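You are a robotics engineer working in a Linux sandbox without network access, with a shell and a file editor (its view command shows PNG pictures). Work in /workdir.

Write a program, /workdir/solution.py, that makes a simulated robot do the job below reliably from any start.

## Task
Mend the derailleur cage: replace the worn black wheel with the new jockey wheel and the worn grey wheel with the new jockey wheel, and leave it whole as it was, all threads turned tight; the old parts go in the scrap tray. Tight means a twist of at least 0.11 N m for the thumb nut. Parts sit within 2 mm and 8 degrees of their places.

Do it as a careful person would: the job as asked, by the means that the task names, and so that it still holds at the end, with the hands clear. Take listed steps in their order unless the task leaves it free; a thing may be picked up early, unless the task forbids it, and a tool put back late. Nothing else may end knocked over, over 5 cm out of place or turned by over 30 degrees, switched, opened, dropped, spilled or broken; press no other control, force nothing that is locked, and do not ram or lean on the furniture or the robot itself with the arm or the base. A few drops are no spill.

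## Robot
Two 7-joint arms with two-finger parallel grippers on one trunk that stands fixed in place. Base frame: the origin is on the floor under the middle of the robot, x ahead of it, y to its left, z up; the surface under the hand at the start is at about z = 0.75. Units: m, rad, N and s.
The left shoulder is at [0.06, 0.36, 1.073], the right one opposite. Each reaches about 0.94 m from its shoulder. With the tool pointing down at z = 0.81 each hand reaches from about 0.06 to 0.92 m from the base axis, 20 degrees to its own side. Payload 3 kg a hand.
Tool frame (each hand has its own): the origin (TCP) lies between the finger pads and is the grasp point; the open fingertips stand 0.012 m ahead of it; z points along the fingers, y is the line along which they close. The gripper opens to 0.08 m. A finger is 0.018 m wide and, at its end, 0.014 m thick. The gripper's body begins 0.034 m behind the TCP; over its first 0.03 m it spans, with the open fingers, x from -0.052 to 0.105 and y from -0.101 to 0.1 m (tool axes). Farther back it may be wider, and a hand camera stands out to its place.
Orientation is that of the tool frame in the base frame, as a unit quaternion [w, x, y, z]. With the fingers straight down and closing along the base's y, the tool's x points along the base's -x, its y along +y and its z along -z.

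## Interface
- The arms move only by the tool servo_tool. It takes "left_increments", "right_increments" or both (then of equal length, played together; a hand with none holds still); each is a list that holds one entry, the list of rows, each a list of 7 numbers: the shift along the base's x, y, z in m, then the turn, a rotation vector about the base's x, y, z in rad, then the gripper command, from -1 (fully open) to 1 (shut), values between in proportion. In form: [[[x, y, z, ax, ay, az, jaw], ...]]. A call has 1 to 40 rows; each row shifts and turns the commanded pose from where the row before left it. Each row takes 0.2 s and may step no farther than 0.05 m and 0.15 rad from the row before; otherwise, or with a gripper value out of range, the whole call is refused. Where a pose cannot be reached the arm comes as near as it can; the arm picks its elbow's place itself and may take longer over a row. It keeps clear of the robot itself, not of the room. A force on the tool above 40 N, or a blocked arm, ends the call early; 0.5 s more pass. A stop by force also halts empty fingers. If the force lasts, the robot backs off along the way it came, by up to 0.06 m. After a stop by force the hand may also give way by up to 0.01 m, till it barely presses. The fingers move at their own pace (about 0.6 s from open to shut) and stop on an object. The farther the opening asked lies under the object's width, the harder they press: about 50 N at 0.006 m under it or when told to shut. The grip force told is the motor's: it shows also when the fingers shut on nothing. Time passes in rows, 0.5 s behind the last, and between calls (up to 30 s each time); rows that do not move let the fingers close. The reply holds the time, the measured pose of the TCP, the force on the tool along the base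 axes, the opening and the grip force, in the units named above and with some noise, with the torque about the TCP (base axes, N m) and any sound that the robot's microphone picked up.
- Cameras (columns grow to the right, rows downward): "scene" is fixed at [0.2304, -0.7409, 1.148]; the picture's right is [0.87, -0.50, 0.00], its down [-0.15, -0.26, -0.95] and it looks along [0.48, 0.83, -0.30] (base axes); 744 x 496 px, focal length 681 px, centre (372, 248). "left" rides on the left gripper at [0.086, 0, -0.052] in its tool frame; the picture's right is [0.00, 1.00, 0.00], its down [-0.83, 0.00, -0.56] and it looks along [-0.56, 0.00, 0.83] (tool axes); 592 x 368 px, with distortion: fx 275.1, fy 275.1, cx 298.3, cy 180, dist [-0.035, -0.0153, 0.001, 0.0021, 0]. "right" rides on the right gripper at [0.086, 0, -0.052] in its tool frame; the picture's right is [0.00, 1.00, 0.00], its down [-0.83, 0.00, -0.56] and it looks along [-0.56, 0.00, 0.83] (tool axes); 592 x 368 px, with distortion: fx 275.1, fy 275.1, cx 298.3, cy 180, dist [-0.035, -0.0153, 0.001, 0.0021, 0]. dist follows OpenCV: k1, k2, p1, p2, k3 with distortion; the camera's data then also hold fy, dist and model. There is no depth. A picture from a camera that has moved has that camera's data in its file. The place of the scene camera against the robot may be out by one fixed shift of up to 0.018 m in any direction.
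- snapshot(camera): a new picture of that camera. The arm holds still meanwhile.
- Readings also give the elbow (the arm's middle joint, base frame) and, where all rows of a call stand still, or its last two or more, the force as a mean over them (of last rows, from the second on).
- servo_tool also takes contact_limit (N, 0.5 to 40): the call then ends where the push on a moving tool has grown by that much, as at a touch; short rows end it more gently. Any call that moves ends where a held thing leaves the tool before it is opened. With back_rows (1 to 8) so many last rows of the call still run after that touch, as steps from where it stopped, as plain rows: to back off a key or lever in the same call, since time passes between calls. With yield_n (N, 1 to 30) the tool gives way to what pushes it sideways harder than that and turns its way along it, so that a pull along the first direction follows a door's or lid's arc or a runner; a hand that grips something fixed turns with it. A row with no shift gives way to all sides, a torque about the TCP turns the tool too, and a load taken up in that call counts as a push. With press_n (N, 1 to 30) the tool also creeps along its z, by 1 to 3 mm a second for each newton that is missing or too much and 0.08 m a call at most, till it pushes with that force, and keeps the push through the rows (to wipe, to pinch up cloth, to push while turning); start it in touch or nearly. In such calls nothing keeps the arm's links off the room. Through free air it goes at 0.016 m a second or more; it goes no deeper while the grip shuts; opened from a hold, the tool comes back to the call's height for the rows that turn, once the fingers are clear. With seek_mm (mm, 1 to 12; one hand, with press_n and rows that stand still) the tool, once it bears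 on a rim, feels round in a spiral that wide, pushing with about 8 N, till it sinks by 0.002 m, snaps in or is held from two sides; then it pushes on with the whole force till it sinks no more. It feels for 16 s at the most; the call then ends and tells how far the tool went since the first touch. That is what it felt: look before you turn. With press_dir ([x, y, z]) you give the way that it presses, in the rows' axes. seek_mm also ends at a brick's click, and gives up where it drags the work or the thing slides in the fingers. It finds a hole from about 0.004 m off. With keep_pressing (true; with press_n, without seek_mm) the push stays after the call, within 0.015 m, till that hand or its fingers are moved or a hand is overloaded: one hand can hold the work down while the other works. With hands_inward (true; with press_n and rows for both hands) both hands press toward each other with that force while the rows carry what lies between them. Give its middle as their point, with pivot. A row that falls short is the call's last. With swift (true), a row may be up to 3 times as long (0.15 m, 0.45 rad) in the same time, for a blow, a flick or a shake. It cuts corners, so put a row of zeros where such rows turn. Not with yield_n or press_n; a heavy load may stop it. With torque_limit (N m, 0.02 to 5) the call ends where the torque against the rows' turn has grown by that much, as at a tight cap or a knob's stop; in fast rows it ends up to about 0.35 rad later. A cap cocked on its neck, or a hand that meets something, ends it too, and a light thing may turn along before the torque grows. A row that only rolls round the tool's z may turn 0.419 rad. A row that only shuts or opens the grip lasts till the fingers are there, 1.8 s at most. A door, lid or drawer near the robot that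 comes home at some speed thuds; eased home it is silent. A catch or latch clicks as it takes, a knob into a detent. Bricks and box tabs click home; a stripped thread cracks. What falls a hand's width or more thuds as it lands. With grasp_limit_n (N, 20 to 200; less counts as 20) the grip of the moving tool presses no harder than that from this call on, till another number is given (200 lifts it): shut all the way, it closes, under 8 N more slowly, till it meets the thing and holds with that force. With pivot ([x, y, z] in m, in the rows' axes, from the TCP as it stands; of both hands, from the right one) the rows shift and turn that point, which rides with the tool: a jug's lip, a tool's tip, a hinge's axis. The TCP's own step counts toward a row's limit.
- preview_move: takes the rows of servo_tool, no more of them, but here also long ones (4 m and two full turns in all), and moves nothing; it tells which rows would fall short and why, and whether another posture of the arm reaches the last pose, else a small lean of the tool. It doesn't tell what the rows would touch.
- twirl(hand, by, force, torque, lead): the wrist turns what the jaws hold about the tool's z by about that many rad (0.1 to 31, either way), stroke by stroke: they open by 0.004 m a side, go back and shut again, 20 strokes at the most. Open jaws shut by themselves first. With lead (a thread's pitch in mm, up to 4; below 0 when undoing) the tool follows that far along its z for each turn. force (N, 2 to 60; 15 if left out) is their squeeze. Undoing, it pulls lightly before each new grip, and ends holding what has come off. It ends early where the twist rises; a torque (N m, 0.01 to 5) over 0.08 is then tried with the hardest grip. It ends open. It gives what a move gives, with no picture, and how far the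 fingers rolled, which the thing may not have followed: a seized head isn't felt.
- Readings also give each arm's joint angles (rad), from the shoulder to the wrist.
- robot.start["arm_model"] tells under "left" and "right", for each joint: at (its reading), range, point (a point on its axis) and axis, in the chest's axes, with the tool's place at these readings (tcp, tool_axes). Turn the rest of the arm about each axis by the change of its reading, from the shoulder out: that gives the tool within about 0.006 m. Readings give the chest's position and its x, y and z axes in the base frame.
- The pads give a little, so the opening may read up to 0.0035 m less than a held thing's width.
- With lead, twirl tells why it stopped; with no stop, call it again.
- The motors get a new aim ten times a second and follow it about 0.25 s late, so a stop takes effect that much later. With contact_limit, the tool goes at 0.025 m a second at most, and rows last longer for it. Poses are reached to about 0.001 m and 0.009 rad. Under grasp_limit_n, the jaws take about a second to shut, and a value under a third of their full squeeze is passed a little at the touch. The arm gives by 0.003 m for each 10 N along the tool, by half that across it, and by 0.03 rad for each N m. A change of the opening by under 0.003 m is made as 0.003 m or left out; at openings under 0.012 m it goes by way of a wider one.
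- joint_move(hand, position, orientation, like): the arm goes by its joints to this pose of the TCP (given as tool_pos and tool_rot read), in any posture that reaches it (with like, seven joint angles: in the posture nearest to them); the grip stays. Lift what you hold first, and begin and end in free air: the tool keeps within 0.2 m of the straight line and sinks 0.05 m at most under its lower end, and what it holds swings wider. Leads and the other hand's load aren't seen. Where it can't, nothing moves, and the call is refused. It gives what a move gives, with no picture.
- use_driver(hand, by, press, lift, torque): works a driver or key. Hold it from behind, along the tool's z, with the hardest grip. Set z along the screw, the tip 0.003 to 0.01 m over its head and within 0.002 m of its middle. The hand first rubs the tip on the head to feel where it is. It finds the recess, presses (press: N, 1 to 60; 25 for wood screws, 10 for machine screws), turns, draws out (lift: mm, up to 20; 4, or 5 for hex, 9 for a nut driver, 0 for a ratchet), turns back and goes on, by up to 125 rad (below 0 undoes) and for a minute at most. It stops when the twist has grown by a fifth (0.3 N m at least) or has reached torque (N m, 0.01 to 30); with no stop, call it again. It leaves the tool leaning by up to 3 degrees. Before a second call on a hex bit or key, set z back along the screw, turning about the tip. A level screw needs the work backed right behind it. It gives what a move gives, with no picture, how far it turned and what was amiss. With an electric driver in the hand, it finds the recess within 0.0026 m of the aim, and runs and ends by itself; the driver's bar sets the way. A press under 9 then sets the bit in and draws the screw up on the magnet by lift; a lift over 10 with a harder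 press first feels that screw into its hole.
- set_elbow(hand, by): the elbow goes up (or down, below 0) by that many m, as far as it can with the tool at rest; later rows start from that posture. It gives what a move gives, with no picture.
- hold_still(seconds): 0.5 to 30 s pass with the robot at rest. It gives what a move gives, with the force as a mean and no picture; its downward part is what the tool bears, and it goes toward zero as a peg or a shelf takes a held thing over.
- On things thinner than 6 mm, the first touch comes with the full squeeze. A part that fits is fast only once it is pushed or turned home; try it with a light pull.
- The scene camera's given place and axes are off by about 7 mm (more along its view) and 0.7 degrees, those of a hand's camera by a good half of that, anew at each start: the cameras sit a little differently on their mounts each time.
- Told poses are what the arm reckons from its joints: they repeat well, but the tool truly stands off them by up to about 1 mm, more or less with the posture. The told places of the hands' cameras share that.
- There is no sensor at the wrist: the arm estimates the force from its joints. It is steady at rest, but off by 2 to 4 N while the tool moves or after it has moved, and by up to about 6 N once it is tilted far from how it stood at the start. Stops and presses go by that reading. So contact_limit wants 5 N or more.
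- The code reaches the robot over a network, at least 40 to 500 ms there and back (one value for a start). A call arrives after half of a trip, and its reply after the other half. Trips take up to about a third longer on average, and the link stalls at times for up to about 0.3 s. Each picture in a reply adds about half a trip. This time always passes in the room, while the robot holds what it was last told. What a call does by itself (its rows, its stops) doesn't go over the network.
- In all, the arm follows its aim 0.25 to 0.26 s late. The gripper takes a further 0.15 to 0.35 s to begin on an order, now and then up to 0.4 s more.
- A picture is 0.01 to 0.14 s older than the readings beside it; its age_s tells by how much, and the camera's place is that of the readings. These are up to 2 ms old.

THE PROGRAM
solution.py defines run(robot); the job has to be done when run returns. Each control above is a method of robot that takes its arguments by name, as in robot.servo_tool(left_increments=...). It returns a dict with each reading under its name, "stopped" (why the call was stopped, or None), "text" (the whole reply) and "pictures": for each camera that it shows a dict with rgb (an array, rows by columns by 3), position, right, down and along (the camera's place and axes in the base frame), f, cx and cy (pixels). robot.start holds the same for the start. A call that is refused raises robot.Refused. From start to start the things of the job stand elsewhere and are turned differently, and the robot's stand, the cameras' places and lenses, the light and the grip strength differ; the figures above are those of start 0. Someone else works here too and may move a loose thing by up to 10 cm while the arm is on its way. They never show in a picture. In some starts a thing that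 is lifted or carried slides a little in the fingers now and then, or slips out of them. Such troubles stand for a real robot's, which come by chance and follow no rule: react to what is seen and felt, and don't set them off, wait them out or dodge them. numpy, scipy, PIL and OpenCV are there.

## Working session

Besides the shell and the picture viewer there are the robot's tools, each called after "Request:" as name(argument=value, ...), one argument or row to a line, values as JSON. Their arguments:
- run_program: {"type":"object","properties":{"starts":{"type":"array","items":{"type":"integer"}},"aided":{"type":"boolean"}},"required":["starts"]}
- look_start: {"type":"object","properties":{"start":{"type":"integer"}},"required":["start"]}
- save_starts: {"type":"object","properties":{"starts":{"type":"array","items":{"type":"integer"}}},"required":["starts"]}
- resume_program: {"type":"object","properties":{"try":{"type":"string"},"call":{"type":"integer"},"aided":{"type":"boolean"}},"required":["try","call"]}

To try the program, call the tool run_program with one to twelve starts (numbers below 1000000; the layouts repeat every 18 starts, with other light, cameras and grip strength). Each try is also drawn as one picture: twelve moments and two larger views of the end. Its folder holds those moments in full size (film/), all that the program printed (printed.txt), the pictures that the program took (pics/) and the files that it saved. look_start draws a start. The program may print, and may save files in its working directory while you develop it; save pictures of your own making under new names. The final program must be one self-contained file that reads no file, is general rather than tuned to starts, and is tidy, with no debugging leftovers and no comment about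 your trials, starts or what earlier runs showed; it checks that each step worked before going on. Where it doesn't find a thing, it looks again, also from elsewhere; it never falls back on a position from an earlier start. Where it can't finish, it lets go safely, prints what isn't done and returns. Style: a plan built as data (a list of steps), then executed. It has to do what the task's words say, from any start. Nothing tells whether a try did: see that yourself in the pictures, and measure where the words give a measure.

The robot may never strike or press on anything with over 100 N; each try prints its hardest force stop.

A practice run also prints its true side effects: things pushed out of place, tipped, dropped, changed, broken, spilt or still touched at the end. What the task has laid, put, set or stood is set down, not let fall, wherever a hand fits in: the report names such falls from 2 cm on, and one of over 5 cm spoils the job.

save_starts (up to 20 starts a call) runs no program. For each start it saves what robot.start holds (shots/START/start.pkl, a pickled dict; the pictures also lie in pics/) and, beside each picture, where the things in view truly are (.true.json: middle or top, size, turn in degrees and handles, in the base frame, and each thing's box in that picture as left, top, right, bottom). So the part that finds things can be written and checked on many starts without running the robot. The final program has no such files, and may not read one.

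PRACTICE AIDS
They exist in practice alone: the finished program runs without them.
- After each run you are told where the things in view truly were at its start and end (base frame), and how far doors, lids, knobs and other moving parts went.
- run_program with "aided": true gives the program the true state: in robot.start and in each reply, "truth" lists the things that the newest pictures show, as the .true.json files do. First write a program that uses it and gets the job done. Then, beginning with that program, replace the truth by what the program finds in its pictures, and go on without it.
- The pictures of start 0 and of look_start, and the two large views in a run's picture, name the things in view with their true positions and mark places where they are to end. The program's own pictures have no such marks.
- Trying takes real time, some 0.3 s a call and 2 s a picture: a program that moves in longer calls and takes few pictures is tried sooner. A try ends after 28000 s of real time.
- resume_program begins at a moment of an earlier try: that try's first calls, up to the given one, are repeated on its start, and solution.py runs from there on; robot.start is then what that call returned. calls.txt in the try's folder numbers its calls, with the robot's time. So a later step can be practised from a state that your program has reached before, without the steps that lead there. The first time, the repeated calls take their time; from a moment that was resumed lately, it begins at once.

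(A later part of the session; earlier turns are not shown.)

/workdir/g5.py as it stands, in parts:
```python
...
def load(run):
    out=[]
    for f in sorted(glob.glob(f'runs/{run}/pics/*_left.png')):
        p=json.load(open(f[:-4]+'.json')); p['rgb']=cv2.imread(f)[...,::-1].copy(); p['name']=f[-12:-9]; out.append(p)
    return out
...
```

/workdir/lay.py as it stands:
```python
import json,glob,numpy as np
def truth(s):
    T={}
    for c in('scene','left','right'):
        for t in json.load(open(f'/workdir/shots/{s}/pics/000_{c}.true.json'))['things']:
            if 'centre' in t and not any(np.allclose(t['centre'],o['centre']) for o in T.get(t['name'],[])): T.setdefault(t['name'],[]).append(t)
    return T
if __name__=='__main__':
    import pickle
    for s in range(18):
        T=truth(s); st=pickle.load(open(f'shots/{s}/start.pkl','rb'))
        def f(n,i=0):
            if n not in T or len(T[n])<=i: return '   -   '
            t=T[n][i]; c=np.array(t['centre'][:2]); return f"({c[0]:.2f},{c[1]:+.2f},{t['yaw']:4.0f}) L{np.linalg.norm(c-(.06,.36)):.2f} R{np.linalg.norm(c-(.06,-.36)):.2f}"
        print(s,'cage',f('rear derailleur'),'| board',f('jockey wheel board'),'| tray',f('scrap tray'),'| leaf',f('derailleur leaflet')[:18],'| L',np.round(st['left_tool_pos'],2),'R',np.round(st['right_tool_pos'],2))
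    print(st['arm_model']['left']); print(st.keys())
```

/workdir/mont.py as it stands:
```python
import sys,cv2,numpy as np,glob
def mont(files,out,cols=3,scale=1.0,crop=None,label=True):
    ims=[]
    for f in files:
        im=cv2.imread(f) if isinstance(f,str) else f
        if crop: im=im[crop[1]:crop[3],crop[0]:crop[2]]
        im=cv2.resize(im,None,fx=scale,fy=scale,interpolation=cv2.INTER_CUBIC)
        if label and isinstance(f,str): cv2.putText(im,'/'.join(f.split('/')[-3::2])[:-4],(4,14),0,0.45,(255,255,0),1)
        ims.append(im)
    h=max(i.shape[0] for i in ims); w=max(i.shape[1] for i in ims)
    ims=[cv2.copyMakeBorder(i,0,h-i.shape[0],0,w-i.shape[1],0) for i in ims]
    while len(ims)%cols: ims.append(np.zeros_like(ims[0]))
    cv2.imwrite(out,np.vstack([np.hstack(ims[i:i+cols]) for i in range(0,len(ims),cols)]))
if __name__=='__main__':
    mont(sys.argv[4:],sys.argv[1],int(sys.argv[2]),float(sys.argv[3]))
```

```bash
cd /workdir; ls; ls src runs tmp; cat src/10_model.py
```

```text
__pycache__
g0.py
g1.py
g2.py
g3.py
g4.py
g5.py
g6.py
g7.py
geom_old.py
lay.py
mont.py
pics
runs
shots
solution.py
src
start0
t1.py
tmp
vis0.py
xlib.py
runs:
002_start0
003_start0
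004_start0
004_start4
005_start0
005_start10
005_start4
006_start0
006_start10
006_start14
006_start15
006_start3
006_start4
007_start0
007_start10
007_start14
007_start15
007_start3
007_start4

src:
10_model.py
20_see.py

tmp:
005_start0.png
005_start10.png
005_start4.png
a.png
b.png
cal.pkl
left0.png
left1.png
m.png
right0.png
right1.png
sc0.png
sc1.png
sc2.png
"""Mends a derailleur cage: nuts and plate off, worn wheels out, new wheels in, plate and nuts back on.

Things are found by fitting their edges in the pictures of the hand cameras, and are looked at again
before every touch. Units are m, rad and N. A thing's own frame has its origin at the middle of its foot.
"""
from dataclasses import dataclass
from typing import NamedTuple

import cv2
import numpy as np
from numpy.linalg import inv, norm
from scipy.spatial.transform import Rotation

TABLE = 0.75


class Hitch(Exception):
    """A step did not work out; it may be tried again."""


# ---------------------------------------------------------------- poses

def pose(position=(0, 0, 0), turn=(0, 0, 0)):
    """A 4 x 4 pose from a position and a rotation vector."""
    m = np.eye(4)
    m[:3, :3] = cv2.Rodrigues(np.array(turn, float))[0]
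    m[:3, 3] = position
    return m


def level(x, y, z, yaw=0.0):
    return pose((x, y, z), (0, 0, yaw))


def at_height(m, z):
    return pose((0, 0, z - m[2, 3])) @ m


def raised(m, dz):
    return pose((0, 0, dz)) @ m


def yaw_of(m):
    return float(np.arctan2(-m[0, 1], m[1, 1]))


def tilt_of(m):
    return float(np.arccos(min(1.0, abs(m[2, 2]))))


def turn_of(m):
    return Rotation.from_matrix(m[:3, :3]).as_rotvec()


def carry(m, points):
    return np.asarray(points, float) @ m[:3, :3].T + m[:3, 3]


def apart(a, b):
    """The level distance between two poses."""
    return float(norm(a[:2, 3] - b[:2, 3]))


def wrap(angle, period=2 * np.pi):
    return (angle + period / 2) % period - period / 2


def grid(xs, ys, zs):
    return np.array([(x, y, z) for x in xs for y in ys for z in zs], float)


# ---------------------------------------------------------------- shapes

def contour(corners, step):
    """Rows (x, y, normal x, normal y) at even steps along a closed anticlockwise line."""
    line = np.vstack([corners, corners[:1]])
    length = np.r_[0, np.cumsum(norm(np.diff(line, axis=0), axis=1))]
    at = np.linspace(0, length[-1], max(10, int(length[-1] / step)), endpoint=False)
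    points = np.c_[np.interp(at, length, line[:, 0]), np.interp(at, length, line[:, 1])]
    along = np.roll(points, -1, 0) - np.roll(points, 1, 0)
    return np.c_[points, along[:, ::-1] * (1, -1) / norm(along, axis=1, keepdims=True)]


def arc(radius, x=0.0, y=0.0, begin=0.0, end=2 * np.pi):
    angle = np.linspace(begin, end, 221)
    return np.c_[x + radius * np.cos(angle), y + radius * np.sin(angle)]


def circle(radius, x=0.0):
    return contour(arc(radius, x), 0.0012)


def rectangle(length, width, corner):
    x, y = length / 2 - corner, width / 2 - corner
    half = np.vstack([arc(corner, x, y, 0, np.pi / 2), arc(corner, -x, y, np.pi / 2, np.pi)])
    return contour(np.vstack([half, -half]), 0.004)


def cog(root, tip, sharpness):
    phase = np.abs(wrap(np.linspace(0, 2 * TEETH, 221), 2))
    return contour(arc(root + (tip - root) * phase ** sharpness), 0.0015)


def bone():
    half = np.vstack([arc(0.0135, STUD, 0, -np.pi / 2, np.pi / 2), arc(0.062, 0, 0.06975, -1.147, -1.995)])
    return contour(np.vstack([half, -half]), 0.002)


def rim(line, z, tint=(0, 0, 0), side=0):
    """Edge points: position, normal, the side they show on (1 near, -1 far), the colour step to the inside."""
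    one = np.ones((len(line), 1))
    return np.hstack([line[:, :2], one * z, line[:, 2:], one * 0, one * side, one * tint])


def silhouette(line, foot, top, tint=(0, 0, 0)):
    return np.vstack([rim(line, foot, tint, 1), rim(line, top, tint, -1)])


def disc(u, v, radius, top):
    return u, v, radius, radius, radius, top


def outside(solids, points):
    """The level distance of points (n x 1 x 3 or n x k x 3) from k upright rounded boxes."""
    x, y, yaw, half_u, half_v, corner, _ = solids.T
    dx, dy = points[..., 0] - x, points[..., 1] - y
    u = np.abs(dx * np.cos(yaw) + dy * np.sin(yaw)) - half_u + corner
    v = np.abs(dy * np.cos(yaw) - dx * np.sin(yaw)) - half_v + corner
    return np.hypot(np.maximum(u, 0), np.maximum(v, 0)) + np.minimum(np.maximum(u, v), 0) - corner


# ---------------------------------------------------------------- the things of the job

STUD = 0.037                # the studs stand this far from the middle of the cage
STUD_TOP = 0.077
WHEEL_SEAT, PLATE_SEAT, NUT_SEAT = 0.0558, 0.0652, 0.0677
NUT_FREE = 0.073            # a nut's foot where it rests on the plain tip of its stud
PITCH = 0.0008
TEETH = 11

COLOURS = {                 # ranges of log(red / green) and of log(green / blue)
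    "green": ((-3.0, -0.17), (-0.05, 0.7)),
    "red": ((0.45, 4.0), (-0.4, 0.35)),
    "wood": ((0.1, 0.45), (0.15, 0.7)),
    "brass": ((-0.05, 0.7), (0.65, 4.0)),
    "drab": ((-0.17, 0.42), (-0.5, 0.62)),
}
GREENER, REDDER, WARMER = (-1, 1, 0), (1, -1, 0), (0.7, 0, -0.7)


@dataclass(eq=False)
class Kind:
    outline: np.ndarray     # as seen from above
    face: float             # the height at which that outline is sought
    colour: str
    edges: np.ndarray
    period: float           # the least turn that maps it onto itself; 0 if it is round
    solids: list            # (u, v, half length, half width, corner radius, top)
    mark: tuple = None      # a colour and points that show it, to tell one end from the other
    width: float = 0.0      # between the fingers; 0 for what is not picked up
    tips: float = 0.0       # the fingertips' height over its foot in a grip

    @property
    def radius(self):
        return float(norm(self.outline[:, :2], axis=1).max())


def wheel_kind(teeth, hub, colour, tint):
    edges = np.vstack([silhouette(teeth, 0.0036, 0.0058, tint), rim(circle(hub), 0.0094, np.negative(tint)),
                       rim(circle(0.0042), 0.0094)])
    return Kind(teeth, 0.005, colour, edges, 2 * np.pi / TEETH, [disc(0, 0, 0.0243, 0.0094)],
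                width=0.048, tips=0.0007)


BASE, SLAB, RIM = rectangle(0.15, 0.12, 0.001), rectangle(0.2, 0.25, 0.001), rectangle(0.15, 0.11, 0.009)
CAGE = Kind(
    BASE, 0.011, "green", silhouette(BASE, 0.0035, 0.014, GREENER), np.pi,
    [(0, 0, 0.075, 0.06, 0, 0.014), (0, 0, 0.0505, 0.0135, 0.0135, WHEEL_SEAT), disc(0.047, 0.043, 0.013, 0.044),
     disc(-STUD, 0, 0.003, STUD_TOP), disc(STUD, 0, 0.003, STUD_TOP)],
    mark=("green", grid((-0.052, -0.047, -0.042), (-0.048, -0.043, -0.038), (0.014,))))
BOARD = Kind(
    SLAB, 0.006, "wood", silhouette(SLAB, 0.0, 0.009, WARMER), np.pi,
    [(0, 0, 0.1, 0.125, 0, 0.009)] + [(u, -0.052, 0.0025, 0.015, 0, 0.021) for u in (-0.0265, 0.0265)]
    + [disc(u, v, 0.007, top) for u in (-0.046, 0.046) for v, top in ((0.008, 0.023), (0.084, 0.0165))],
    mark=("red", np.vstack([rim(circle(0.017, u), 0.022)[:, :3] + (0, 0.084, 0) for u in (-0.046, 0.046)])))
TRAY = Kind(
    RIM, 0.016, "red", silhouette(RIM, 0.001, 0.028, REDDER), np.pi,
    [(0, 0, 0.075, 0.055, 0, 0.004)] + [(u, 0, 0.002, 0.055, 0, 0.028) for u in (-0.073, 0.073)]
    + [(0, v, 0.075, 0.002, 0, 0.028) for v in (-0.053, 0.053)])
PLATE = Kind(
    bone(), 0.0025, "drab",
    np.vstack([rim(bone(), 0.0025)] + [rim(circle(0.0022, u), 0.0025) for u in (-0.014, 0, 0.014)]),
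    np.pi, [(0, 0, 0.0505, 0.0135, 0.0135, 0.0025)], width=0.017, tips=-0.0037)
NUT = Kind(
    circle(0.0087), 0.01, "brass",
    np.vstack([rim(circle(0.0087), 0.01), rim(circle(0.0087), 0.0, side=1), rim(circle(0.0027), 0.01)]),
    0.0, [disc(0, 0, 0.009, 0.01)], width=0.017, tips=0.0025)
NEW_WHEEL = wheel_kind(cog(0.0186, 0.025, 1.6), 0.011, "red", REDDER)
WORN_WHEEL = wheel_kind(cog(0.018, 0.0237, 3.7), 0.0102, "drab", (0, 0, 0))


class Thing:
    """What is believed of a thing. Its pose is kept against its host: what it lies on, or a hand."""

    def __init__(self, name, kind, host=None, offset=None):
        self.name, self.kind, self.host, self.offset = name, kind, host, offset

    @property
    def pose(self):
        return self.offset if self.host is None else self.host.pose @ self.offset

    def place(self, where, host):
        self.host, self.offset = host, where if host is None else inv(host.pose) @ where

    def solids(self):
        m = self.pose
        return [(*carry(m, (u, v, 0))[:2], yaw_of(m), half_u, half_v, corner, m[2, 3] + top)
                for u, v, half_u, half_v, corner, top in self.kind.solids]
```

```bash
cd /workdir; cat src/20_see.py; cat t1.py; cat xlib.py
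```

```text
# ---------------------------------------------------------------- seeing

class Camera:
    """A hand camera's colour cast and the error of its told place (shift and turn, in its own axes)."""

    def __init__(self, picture):
        logs = np.log(picture["rgb"].reshape(-1, 3) + 4.0)
        self.white = np.exp(np.median(logs - logs[:, 1:2], axis=0))
        self.error = np.zeros(6)
        self.calibrated = False


class View:
    """A picture of a hand camera, with what the fingers and their load hide in it."""

    def __init__(self, picture, camera, tool, opening, load=None):
        self.picture, self.camera, self.tool = picture, camera, tool
        self.told = pose(picture["position"])
        self.told[:3, :3] = Rotation.from_matrix(
            np.array([picture["right"], picture["down"], picture["along"]]).T).as_matrix()
        self.rgb = cv2.GaussianBlur((picture["rgb"] / camera.white).astype(np.float32), (0, 0), 0.7)
        logs = np.log(cv2.GaussianBlur(self.rgb, (0, 0), 0.7) + 3)
        self.chroma = logs[..., :2] - logs[..., 1:]
        self.past_fingers = np.ones(self.rgb.shape[:2], np.float32)
        for side in (-1, 1):
            for corners in (grid((-0.011, 0.011), (-0.001, 0.016), (-0.012, 0.014)),
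                            np.vstack([grid((-0.012, 0.012), (0.002, 0.018), (-0.005,)),
                                       grid((-0.014, 0.014), (0.012, 0.04), (-0.04,))])):
                self.cover(self.past_fingers, carry(tool, (corners + (0, opening / 2, 0)) * (1, side, 1)))
        self.clear = self.past_fingers.copy()
        if load is not None:
            grown = load.kind.edges[:, :3] + 0.003 * load.kind.edges[:, 3:6]
            self.cover(self.clear, carry(load.pose, grown))

    def cover(self, mask, points):
        cv2.fillConvexPoly(mask, cv2.convexHull(self.project(points).astype(np.int32)), 0)

    def eye(self, change=0.0):
        error = self.camera.error + change
        return self.told @ pose(error[:3], error[3:])

    def project(self, points, change=0.0):
        eye, picture = self.eye(change), self.picture
        local = (points - eye[:3, 3]) @ eye[:3, :3]
        depth = np.maximum(local[..., 2], 1e-3)
        x, y = local[..., 0] / depth, local[..., 1] / depth
        k1, k2, p1, p2, k3 = picture.get("dist", (0, 0, 0, 0, 0))
        r2 = np.minimum(x * x + y * y, 2.0)
        radial = 1 + r2 * (k1 + r2 * (k2 + r2 * k3))
        u = x * radial + 2 * p1 * x * y + p2 * (r2 + 2 * x * x)
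        v = y * radial + p1 * (r2 + 2 * y * y) + 2 * p2 * x * y
        pixels = np.stack([picture["cx"] + picture["f"] * u, picture["cy"] + picture.get("fy", picture["f"]) * v], -1)
        return np.clip(pixels, -2e3, 2e3)

    @staticmethod
    def sample(image, pixels):
        table = pixels.reshape(len(pixels), -1, 2).astype(np.float32)
        values = cv2.remap(image, table[..., 0], table[..., 1], cv2.INTER_LINEAR)
        return values.reshape(pixels.shape[:-1] + image.shape[2:])

    def painted(self, colour):
        low, high = np.array(COLOURS[colour]).T
        return ((self.chroma > low) & (self.chroma < high)).all(axis=2).astype(np.float32)

    def share(self, colour, points, mask):
        """The share of the points in sight that show the colour."""
        pixels = self.project(points)
        seen = self.sample(mask, pixels)
        return float(self.sample(self.painted(colour), pixels) @ seen / max(seen.sum(), 0.2 * len(points)))

    def sweep(self, kind, around, reach, mask, count):
        """The likeliest poses in the plane of a pose, by the match of colour and outline seen from above."""
        cell = max(0.0006, kind.radius / 36)
        size, span = int(1.25 * kind.radius / cell) + 4, int(reach / cell) + 1
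        axis = np.arange(-size - span, size + span + 1) * cell
        u, v = np.meshgrid(axis, axis)
        pixels = self.project(carry(around, np.stack([u, v, np.full_like(u, kind.face)], -1)))
        seen = cv2.erode(self.sample(mask, pixels), np.ones((5, 5), np.uint8))
        logs = cv2.GaussianBlur(np.log(self.sample(self.rgb, pixels) + 20), (0, 0), 1.0)
        slope = cv2.Sobel(logs, -1, 1, 0) + 1j * cv2.Sobel(logs, -1, 0, 1)
        ridge = (slope ** 2).sum(axis=2)
        ridge /= np.abs(ridge) + 0.15
        features = np.dstack([self.sample(self.painted(kind.colour), pixels), ridge.real, ridge.imag])
        features = (features * seen[..., None]).astype(np.float32)
        yaws = np.linspace(-0.5, 0.5, 1 + int(kind.period * 12), endpoint=False) * kind.period
        scores = np.array([cv2.matchTemplate(features, stencil(kind, yaw, cell, size), cv2.TM_CCORR) for yaw in yaws])
        best, found = scores.max(axis=0), []
        for _ in range(count):
            row, column = np.unravel_index(best.argmax(), best.shape)
            if best[row, column] < 0.2:
                break
            yaw = yaws[scores[:, row, column].argmax()]
            found.append(around @ level((column - span) * cell, (row - span) * cell, 0, yaw))
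            cv2.circle(best, (int(column), int(row)), size // 2, 0, -1)
        return found

    def in_sight(self, edges, where, mask, solids):
        points, eye = carry(where, edges[:, :3]), self.eye()[:3, 3]
        rays = eye - points
        facing = np.sign((rays * (edges[:, 3:6] @ where[:3, :3].T)).sum(axis=1))
        free = self.sample(cv2.erode(mask, np.ones((5, 5), np.uint8), borderValue=0), self.project(points)) > 0.9
        climb = solids[:, 6] - points[:, 2:]
        crossings = points[:, None] + (climb / rays[:, 2:])[..., None] * rays[:, None]
        hidden = ((climb > 0.0015) & (outside(solids, crossings) < 0)).any(axis=1)
        return edges[(edges[:, 6] * facing >= 0) & free & ~hidden]

    def match(self, edges, where, reach):
        """For each edge point: the picture's edge within reach pixels of it, its normal, and the trust in it."""
        points, normals = carry(where, edges[:, :3]), edges[:, 3:6] @ where[:3, :3].T
        pixels = self.project(points)
        along = self.project(points + 1e-4 * np.cross(where[:3, 2], normals)) - pixels
        along /= norm(along, axis=1, keepdims=True) + 1e-12
        across = along[:, ::-1] * (1, -1)
        across *= np.sign(((self.project(points + 1e-4 * normals) - pixels) * across).sum(axis=1))[:, None]
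        steps = np.arange(-reach - 1.5, reach + 1.51, 0.5)
        comb = (pixels[:, None, None] + steps[:, None, None] * across[:, None, None]
                + np.array([[-1.2], [0], [1.2]]) * along[:, None, None])
        profile = self.sample(self.rgb, comb).mean(axis=2)
        jump, tint = profile[:, :-2] - profile[:, 2:], edges[:, 7:]
        jump = np.where(tint.any(axis=1)[:, None], 3 * np.einsum("nsc,nc->ns", jump, tint), norm(jump, axis=2) / 1.7)
        before, peak, after, steps = jump[:, :-2], jump[:, 1:-1], jump[:, 2:], steps[2:-2]
        strength = np.maximum(peak, 0) / (profile.mean(axis=2)[:, 2:-2] + 20) * ((peak >= before) & (peak > after))
        score = strength / (strength + 0.15) * np.exp(-0.5 * (steps / reach) ** 2)
        best = np.arange(len(edges)), score.argmax(axis=1)
        bend = np.minimum(before[best] - 2 * peak[best] + after[best], -1e-6)
        shift = steps[best[1]] + np.clip(0.25 * (before[best] - after[best]) / bend, -0.25, 0.25)
        return pixels + shift[:, None] * across, across, np.clip((strength[best] - 0.02) / 0.06, 0, 1)


def stencil(kind, yaw, cell, size):
    """What the sweep's features look like round a thing: its colour inside only, ridges along its edges."""
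    turned = level(0, 0, 0, yaw)
    inside = np.zeros((2 * size + 1, 2 * size + 1), np.float32)
    corners = carry(turned, rim(kind.outline, 0)[:, :3])[:, :2] / cell + size
    cv2.fillPoly(inside, [np.round(corners).astype(np.int32)], 1)
    around = cv2.dilate(inside, cv2.getStructuringElement(cv2.MORPH_ELLIPSE, (11, 11))) - inside
    edges = kind.edges[np.abs(kind.edges[:, 2] - kind.face) < 0.001]
    columns, rows = np.round(carry(turned, edges[:, :3])[:, :2] / cell + size).astype(int).T
    ridge = np.zeros(inside.shape, complex)
    np.add.at(ridge, (rows, columns), np.exp(2j * (yaw + np.arctan2(edges[:, 4], edges[:, 3]))) / max(len(edges), 1))
    return np.dstack([inside / inside.sum() - around / around.sum(), ridge.real, ridge.imag]).astype(np.float32)


class Fit(NamedTuple):
    pose: np.ndarray
    camera: np.ndarray      # the change of the camera's error
    agreement: float        # the share of the edge points in sight that lie on an edge of the picture
    firmness: float         # how many of those pin it down in its weakest direction


def fit(sights, start, axes, spread, reaches):
    """Fits a pose to (view, edges in sight) pairs.

    The spread tells how far it may be off: shift and turn about the given axes, then the same for the camera.
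    """
    frame = np.eye(4)
    frame[:3, :3], frame[:3, 3] = axes[:3, :3], start[:3, 3]
    local, spread = inv(frame) @ start, np.r_[spread, np.zeros(12 - len(spread))]
    basis = np.diag(spread)[spread > 0]
    x = np.zeros(len(basis))

    def placed(x):
        change = x @ basis
        return frame @ pose(change[:3], change[3:6]) @ local, change[6:]

    def misses(x):
        where, change = placed(x)
        return np.concatenate([((view.project(carry(where, edges[:, :3]), change) - found) * across).sum(axis=1)
                               for (view, edges), (found, across, _) in zip(sights, matches)])

    for reach in reaches:
        matches = [view.match(edges, placed(x)[0], reach) for view, edges in sights]
        trust = np.concatenate([match[2] for match in matches])
        for _ in range(3):
            miss = misses(x)
            slopes = np.array([misses(x + step) - miss for step in 1e-3 * np.eye(len(x))]) / 1e-3
            weight = 150 * len(sights) / len(miss) * trust / (1 + (4 * miss / reach) ** 2)
            x = x - np.linalg.solve(slopes * weight @ slopes.T + np.eye(len(x)), slopes @ (weight * miss) + x)
    agree = (np.abs(misses(x)) < 1.0) & (trust > 0.3)
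    normals = np.vstack([edges[:, 3:5] for _, edges in sights])[agree]
    return Fit(*placed(x), float(agree.mean()), float(np.linalg.eigvalsh(normals.T @ normals)[0]))


import pickle,glob,json,sys,time
for f in sorted(glob.glob('/workdir/src/[12]*.py')): exec(open(f).read())
from mont import mont
from lay import truth
np.set_printoptions(precision=4,suppress=True,linewidth=200)
def tool_of(r,h):
    q=r[h+'_tool_rot']; return pose(r[h+'_tool_pos'],Rotation.from_quat([*q[1:],q[0]]).as_rotvec())
def draw(v,items,scale=1.5):
    im=cv2.resize((255*(v.picture['rgb'][...,::-1]/255.)**.7).astype(np.uint8),None,fx=scale,fy=scale,interpolation=cv2.INTER_CUBIC)
    k=cv2.resize(v.clear,im.shape[1::-1],interpolation=0)==0; im[k,0]=np.minimum(im[k,0].astype(int)+50,255)
    for e,m in items:
        if not len(e): continue
        q,n,c=v.match(e,m,2); uv=v.project(carry(m,e[:,:3])); r=np.abs(((uv-q)*n).sum(1))
        for p,rr,cc in zip(uv,r,c): cv2.circle(im,tuple(np.round((p+.5)*scale-.5).astype(int)),1,(255,0,0) if cc<.3 else (0,255,0) if rr<1 else (0,0,255),-1)
    return im
if __name__=='__main__':
  for s in range(18):
    st=pickle.load(open(f'shots/{s}/start.pkl','rb')); T=truth(s); out=f'{s:2d}'
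    for name,K in(('rear derailleur',CAGE),('jockey wheel board',BOARD),('scrap tray',TRAY)):
      out+=' |'
      for h in('left','right'):
        v=View(st['pictures'][h],Camera(st['pictures'][h]),tool_of(st,h),0.08)
        res=[]
        for c in v.sweep(K,level(0.62,0.1,TABLE),0.55,v.clear,3):
            sol=np.array(Thing('',K,None,c).solids()); e=v.in_sight(K.edges,c,v.clear,sol[:2] if K is CAGE else sol[:0])
            if len(e)<10: continue
            F=fit([(v,e)],c,np.eye(4),(.02,.02,.01,0,0,.2),(8,5,3,2,2))
            d=norm(F.pose[:2,3]-T[name][0]['centre'][:2]) if name in T else -1
            res.append(f"{'' if d<.03 else 'X'}{F.agreement:.2f}/{F.firmness:.0f}/{len(e)*2/len(K.edges):.1f}"+(f"({d*1e3:.0f})" if d<.03 else ''))
        out+=f' {h[0]}:'+','.join(res)
    print(out)
import numpy as np, time, os, pickle
from scipy.spatial.transform import Rotation as Rot
def quat_R(q): return Rot.from_quat([q[1],q[2],q[3],q[0]]).as_matrix()
T0=time.time()
np.set_printoptions(suppress=True,linewidth=200)
DOWN=np.diag([-1.,1,-1])
def Rz(a): return Rot.from_rotvec([0,0,a]).as_matrix()
def Ry(a): return Rot.from_rotvec([0,a,0]).as_matrix()
def Rx(a): return Rot.from_rotvec([a,0,0]).as_matrix()
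def jaw_of(w): return float(np.clip(1-2*w/0.08,-1,1))
class X:
    def __init__(s,robot,hand='left'):
        s.robot=robot; s.h=hand; s.r=robot.start; s.log=[]; s.truth=robot.start.get('truth',[])
        s.sync(); s.jaw=jaw_of(s.r[hand+'_gripper_width']) if s.r[hand+'_finger_force']<3 else 1.0
    def sync(s):
        s.p=s.pos(); s.R=s.rot()
    def pos(s): return np.array(s.r[s.h+'_tool_pos'])
    def rot(s): return quat_R(s.r[s.h+'_tool_rot'])
    def show(s,tag):
        r=s.r;h=s.h
        std=('time_s','left_','right_','chest ','left joints','right joints')
        extra=[l for l in r['text'].split('\n') if not l.startswith(std)]
        print(tag,'rt',int(time.time()-T0),'t',r['time_s'],'p',r[h+'_tool_pos'],'err',np.round((s.pos()-s.p)*1e3,1),'rerr',np.round(Rot.from_matrix(s.rot()@s.R.T).as_rotvec(),3),'F',r[h+'_force'],'T',r[h+'_wrist_torque'],'w',r[h+'_gripper_width'],r[h+'_finger_force'],'j7',r[h+'_joint angles'][6],r['stopped'],extra,flush=True)
    def rows(s,rows,tag='rows',**k):
        s.r=s.robot.servo_tool(**{s.h+'_increments':[[[float(v) for v in r] for r in rows]]},**k)
        for r in rows:
            s.p=s.p+np.array(r[:3]); s.R=Rot.from_rotvec(r[3:6]).as_matrix()@s.R; s.jaw=r[6]
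        s.show(tag); return s.r
    def move(s,p=None,R=None,w=None,step=0.03,still=0,tag='move',**k):
        p=s.p if p is None else np.array(p); R=s.R if R is None else R
        jaw=s.jaw if w is None else jaw_of(w)
        d=p-s.p; v=Rot.from_matrix(R@s.R.T).as_rotvec()
        n=int(max(1,np.ceil(np.linalg.norm(d)/step),np.ceil(np.linalg.norm(v)/0.13)))
        return s.rows([[*(d/n),*(v/n),jaw]]*n+[[0]*6+[jaw]]*still,tag=tag,**k)
    def call(s,name,**k):
        s.r=getattr(s.robot,name)(**k); s.show(name+str(k)); return s.r
    def snap(s,c=None,tag=''):
        r=s.robot.snapshot(camera=c or s.h); s.truth=r.get('truth',[])
        s.log.append(dict(tag=tag,pic=r['pictures'][c or s.h],truth=s.truth,reading={k:v for k,v in s.r.items() if k not in('truth','pictures')}))
        return r
    def T(s,name): return [t for t in s.truth if t['name']==name and 'centre' in t]
    def tell(s,*names):
        for n in names:
            for t in s.T(n): print('   TRUTH',n,t['centre'],t['yaw'],t['tilt'],t['foot_top_z'])
    def save(s): pickle.dump(s.log,open('log.pkl','wb'))
def yawR(a): return Rz(a)@DOWN
def wrap(a): return (a+np.pi)%(2*np.pi)-np.pi
def roll_rows(a,jaw,mx=0.41):
    n=int(np.ceil(abs(a)/mx)); return [[0,0,0,0,0,a/n,jaw]]*n
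def perp_yaw(axis_yaw,near=0.0):
    # tool x along axis
    c=[axis_yaw+k*np.pi for k in range(-3,4)]
    return min(c,key=lambda a:abs(a-near))
```

```bash
cd /workdir; cat solution.py; cat lay.py; cat mont.py
```

```text
import sys; sys.path.insert(0,'/workdir')
from xlib import *
def run(robot):
    out=sys.stdout; sys.stdout=open('log.txt','w')
    try: exp(robot)
    finally: sys.stdout.flush(); sys.stdout=out
def exp(robot):
    x=X(robot)
    which={0.4233:0,0.4744:4,0.516:10,0.4988:14,0.5564:3,0.5143:15}
    S=which[min(which,key=lambda k:abs(k-x.p[0]))]
    def j7(): return x.r['left_joint angles'][6]
    def roll(a): x.rows(roll_rows(a,x.jaw),tag='roll')
    nuts=[np.array(t['centre']) for t in x.T('thumb nut')]
    rp=np.array(robot.start['right_tool_pos']); d=np.array([0.35,-0.45,1.1])-rp
    robot.servo_tool(right_increments=[[[*map(float,d/12),0,0,0,-1]]*12])
    op=jaw_of(0.027); n=min(nuts,key=lambda n:n[0])
    x.move([n[0],n[1],0.87],DOWN,w=0.03)
    roll(-2.6-j7())
    def yaw():
        x.snap(); t=min(x.T('thumb nut'),key=lambda t:np.linalg.norm(np.array(t['centre'])-n)); b=x.T('rear derailleur')[0]
        return t['yaw'],t['centre'],b['yaw'],b['centre']
    def centre():
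        x.sync(); c=yaw()[1]; x.move([c[0],c[1],0.8315],still=1)
    x.move([n[0],n[1],0.8315],step=0.01,still=2)
    def Tz(): return x.r['left_wrist_torque'][2]
    def M(a,limit=200,step=0.01):
        x.rows([[0]*6+[1]]*3,grasp_limit_n=limit); t0=Tz(); j0=j7()
        k=min(36,max(1,int(round(abs(a)/step))))
        x.rows([[0,0,0,0,0,a/k,1]]*k+[[0]*6+[1]]*3); t1=Tz(); j1=j7(); g=x.r['left_finger_force']; w=x.r['left_gripper_width']
        x.rows([[0]*6+[op]]*3); t2=Tz()
        print('M',a,limit,'T',t0,t1,t2,'diff',round(t1-t2,2),'dj',round(j1-j0,3),round(j7()-j1,3),g,w,yaw(),flush=True)
    def tw(t,by=8):
        x.call('twirl',hand='left',by=by,lead=0.8,torque=t,force=20); x.sync(); x.jaw=op; print('M twirl',t,yaw(),x.r['stopped'],[l for l in x.r['text'].split('\n') if not l.startswith(('time_s','left_','right_','chest '))])
        if j7()<-2: roll(1.5)
        centre()
    print('M start',yaw())
    if S in(15,3):
        for a in(0.02,0.04,0.06,0.1,0.1,0.1): M(a)
    x.rows([[0]*6+[1]]+roll_rows(3.0,1)+[[0]*6+[1]],tag='turn',grasp_limit_n=200); x.rows([[0]*6+[op]]*2); print('M undone',yaw())
    if S in(0,10):
        tw(0.15 if S==0 else 0.2)
        for a in(0.02,0.04,0.06,0.08,0.1,0.15,0.2,0.3,0.5): M(-a)
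    elif S in(4,14):
        M(-2.0,20,0.3)
        for a in(0.3,0.3,0.3,0.3,0.3): M(-a,20,0.03)
        for a in(0.02,0.04,0.06,0.08,0.1,0.15,0.2,0.3,0.5): M(-a)
    else:
        tw(0.13)
        for t in(0.16,0.2,0.25,0.3,0.4,0.6): tw(t,2)
        for a in(0.02,0.04,0.06,0.1,0.1,0.1): M(a)
    x.move(x.p+[0,0,0.05])
import json,glob,numpy as np
def truth(s):
    T={}
    for c in('scene','left','right'):
        for t in json.load(open(f'/workdir/shots/{s}/pics/000_{c}.true.json'))['things']:
            if 'centre' in t and not any(np.allclose(t['centre'],o['centre']) for o in T.get(t['name'],[])): T.setdefault(t['name'],[]).append(t)
    return T
if __name__=='__main__':
    import pickle
    for s in range(18):
        T=truth(s); st=pickle.load(open(f'shots/{s}/start.pkl','rb'))
        def f(n,i=0):
            if n not in T or len(T[n])<=i: return '   -   '
            t=T[n][i]; c=np.array(t['centre'][:2]); return f"({c[0]:.2f},{c[1]:+.2f},{t['yaw']:4.0f}) L{np.linalg.norm(c-(.06,.36)):.2f} R{np.linalg.norm(c-(.06,-.36)):.2f}"
        print(s,'cage',f('rear derailleur'),'| board',f('jockey wheel board'),'| tray',f('scrap tray'),'| leaf',f('derailleur leaflet')[:18],'| L',np.round(st['left_tool_pos'],2),'R',np.round(st['right_tool_pos'],2))
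    print(st['arm_model']['left']); print(st.keys())
import sys,cv2,numpy as np,glob
def mont(files,out,cols=3,scale=1.0,crop=None,label=True):
    ims=[]
    for f in files:
        im=cv2.imread(f) if isinstance(f,str) else f
        if crop: im=im[crop[1]:crop[3],crop[0]:crop[2]]
        im=cv2.resize(im,None,fx=scale,fy=scale,interpolation=cv2.INTER_CUBIC)
        if label and isinstance(f,str): cv2.putText(im,'/'.join(f.split('/')[-3::2])[:-4],(4,14),0,0.45,(255,255,0),1)
        ims.append(im)
    h=max(i.shape[0] for i in ims); w=max(i.shape[1] for i in ims)
    ims=[cv2.copyMakeBorder(i,0,h-i.shape[0],0,w-i.shape[1],0) for i in ims]
    while len(ims)%cols: ims.append(np.zeros_like(ims[0]))
    cv2.imwrite(out,np.vstack([np.hstack(ims[i:i+cols]) for i in range(0,len(ims),cols)]))
if __name__=='__main__':
    mont(sys.argv[4:],sys.argv[1],int(sys.argv[2]),float(sys.argv[3]))
```

View /workdir/start0/pics/000_scene.png

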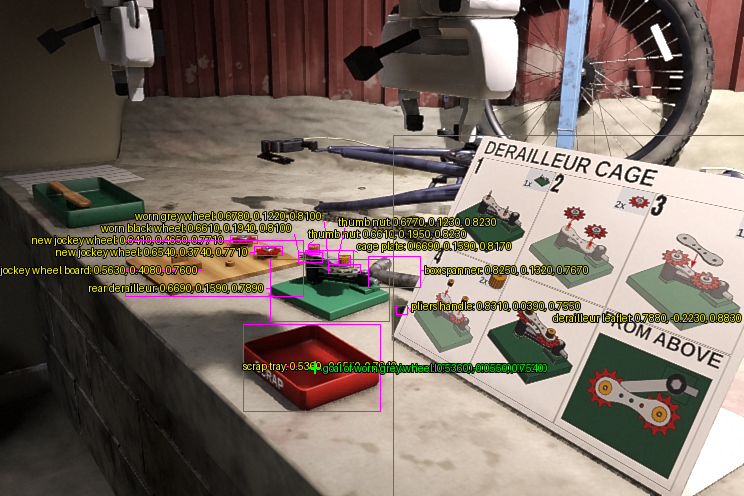

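```bash
cd /workdir; python - <<'E'
import pickle,glob,numpy as np
for f in sorted(glob.glob('runs/*/log.pkl')):
    L=pickle.load(open(f,'rb'))
    print(f,len(L),[ (l['tag']) for l in L])
print(pickle.load(open('tmp/cal.pkl','rb')))
L=pickle.load(open('runs/005_start0/log.pkl','rb'))
for t in L[0]['truth']: print(t)
print({k:v for k,v in L[0]['pic'].items() if k!='rgb'})
E
python lay.py
```

```text
0 cage (0.67,+0.16, -77) L0.64 R0.80 | board (0.56,+0.41, -81) L0.51 R0.92 | tray (0.54,-0.06, -83) L0.63 R0.57 | leaf (0.79,-0.22, -86)  | L [0.42 0.29 1.07] R [ 0.66 -0.13  1.05]
1 cage (0.75,+0.10, -76) L0.74 R0.83 | board (0.67,+0.35, -92) L0.61 R0.93 | tray (0.65,-0.09, -87) L0.74 R0.65 | leaf (0.86,-0.31, -87)  | L [0.45 0.31 1.05] R [ 0.58 -0.16  1.02]
2 cage (0.68,+0.02,-142) L0.71 R0.72 | board    -    | tray (0.55,-0.13,-120) L0.69 R0.54 | leaf (0.63,-0.41,-118)  | L [0.48 0.2  1.1 ] R [ 0.57 -0.17  0.99]
3 cage (0.66,+0.10,-163) L0.65 R0.75 | board (0.63,+0.31, -93) L0.57 R0.88 | tray (0.61,-0.14, -86) L0.74 R0.59 | leaf (0.84,-0.34, -90)  | L [0.56 0.32 1.1 ] R [ 0.64 -0.16  1.1 ]
4 cage (0.57,+0.20,-113) L0.54 R0.76 | board (0.54,+0.43, -78) L0.49 R0.93 | tray (0.54,-0.04, -82) L0.62 R0.58 | leaf (0.75,-0.20, -83)  | L [0.47 0.49 1.1 ] R [ 0.41 -0.03  1.07]
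5 cage (0.73,+0.15, -55) L0.70 R0.84 | board (0.67,+0.42, -83) L0.62 R0.99 | tray (0.67,-0.06, -84) L0.74 R0.68 | leaf (0.92,-0.24, -81)  | L [0.5  0.43 1.1 ] R [ 0.64 -0.13  1.03]
6 cage (0.56,+0.33, -16) L0.51 R0.86 | board (0.44,+0.55, -68) L0.42 R0.98 | tray (0.62,+0.12, -57) L0.61 R0.74 | leaf    -    | L [0.42 0.51 1.03] R [0.48 0.04 1.  ]
7 cage (0.55,-0.11, -85) L0.68 R0.55 | board (0.65,+0.17, -99) L0.62 R0.79 | tray (0.70,-0.14,  79) L0.82 R0.68 | leaf (0.65,-0.56, -95)  | L [0.64 0.19 1.09] R [ 0.5  -0.29  1.09]
8 cage (0.66,+0.04, -95) L0.68 R0.72 | board (0.61,+0.28, -88) L0.55 R0.85 | tray (0.52,-0.15, -95) L0.69 R0.50 | leaf (0.71,-0.39, -94)  | L [0.51 0.25 1.1 ] R [ 0.64 -0.25  1.05]
9 cage (0.66,-0.18,-133) L0.81 R0.63 | board (0.71,+0.10,-102) L0.70 R0.80 | tray (0.52,-0.35,-105) L0.85 R0.46 | leaf (0.65,-0.60,-100)  | L [0.48 0.05 1.03] R [ 0.39 -0.34  1.03]
10 cage (0.62,+0.09, -96) L0.62 R0.72 | board (0.57,+0.38, -87) L0.51 R0.89 | tray (0.60,-0.10, -80) L0.71 R0.61 | leaf (0.85,-0.28, -85)  | L [0.52 0.32 1.01] R [ 0.58 -0.17  1.04]
11 cage (0.63,+0.02, -22) L0.67 R0.68 | board (0.65,+0.23, -83) L0.60 R0.84 | tray (0.55,-0.24, -92) L0.77 R0.50 | leaf (0.76,-0.45, -85)  | L [0.63 0.31 1.06] R [ 0.57 -0.22  1.04]
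12 cage (0.67,+0.07,-137) L0.68 R0.75 | board (0.63,+0.37, -79) L0.57 R0.92 | tray (0.57,-0.12, -90) L0.70 R0.57 | leaf (0.80,-0.32, -84)  | L [0.51 0.3  1.  ] R [ 0.63 -0.2   1.05]
13 cage (0.55,+0.02,-114) L0.59 R0.62 | board (0.57,+0.28,-103) L0.51 R0.81 | tray (0.53,-0.18, -88) L0.71 R0.50 | leaf (0.74,-0.40, -88)  | L [0.63 0.27 1.09] R [ 0.48 -0.19  1.01]
14 cage (0.66,+0.17,-149) L0.63 R0.80 | board (0.53,+0.41, -81) L0.47 R0.90 | tray (0.58,-0.09, -77) L0.69 R0.59 | leaf (0.83,-0.23, -74)  | L [0.5  0.4  1.03] R [ 0.59 -0.04  1.05]
15 cage (0.66,+0.18,-137) L0.63 R0.81 | board (0.56,+0.39, -85) L0.50 R0.90 | tray (0.60,-0.03, -78) L0.67 R0.63 | leaf (0.87,-0.20, -77)  | L [0.51 0.36 1.06] R [ 0.55 -0.11  1.02]
16 cage (0.65,-0.01,-113) L0.70 R0.69 | board (0.70,+0.26, -83) L0.65 R0.89 | tray (0.64,-0.22, -90) L0.82 R0.59 | leaf (0.86,-0.42, -92)  | L [0.61 0.24 1.02] R [ 0.62 -0.3   1.03]
17 cage (0.58,-0.00, -79) L0.63 R0.63 | board (0.61,+0.25, -94) L0.56 R0.82 | tray (0.50,-0.25, -94) L0.75 R0.45 | leaf (0.70,-0.46, -90)  | L [0.55 0.27 1.04] R [ 0.51 -0.24  1.06]
{'at': [0.0925, -0.09983, 0.085, 2.26963, 0.00977, 0.97093, 0.17069], 'range': [[-2.86234, 2.86234], [-1.72788, 1.72788], [-2.86234, 2.86234], [0.10472, 3.03687], [-2.86234, 2.86234], [-0.57596, 3.12414], [-3.64774, 2.07694]], 'point': [[0.06, 0.36, 0.0], [0.06, 0.36, 0.0], [0.0286, 0.3629, 0.3144], [0.1094, 0.3484, 0.3226], [0.4676, 0.2856, 0.1741], [0.4676, 0.2856, 0.1741], [0.5543, 0.2706, 0.0672]], 'axis': [[0.0, 0.0, -1.0], [0.0925, 0.9957, 0.0], [0.0993, -0.0092, -0.995], [0.1762, 0.9843, 0.0085], [-0.8136, 0.1408, 0.5641], [0.1707, 0.9853, 0.0004], [-0.0006, -0.0003, 1.0]], 'slides': [False, False, False, False, False, False, False], 'tcp': [0.5544, 0.2706, -0.0328], 'tool_axes': [[-1.0, 0.0009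, -0.0006], [0.0009, 1.0, 0.0003], [0.0006, 0.0003, -1.0]]}
dict_keys(['stopped', 'text', 'time_s', 'left_tool_pos', 'left_tool_rot', 'left_force', 'left_wrist_torque', 'left_gripper_width', 'left_finger_force', 'left_joint angles', 'left_elbow', 'right_tool_pos', 'right_tool_rot', 'right_force', 'right_wrist_torque', 'right_gripper_width', 'right_finger_force', 'right_joint angles', 'right_elbow', 'chest position', 'chest axes', 'pictures', 'arm_model'])Traceback (most recent call last):
  File "<stdin>", line 4, in <module>
KeyError: 'tag'
```

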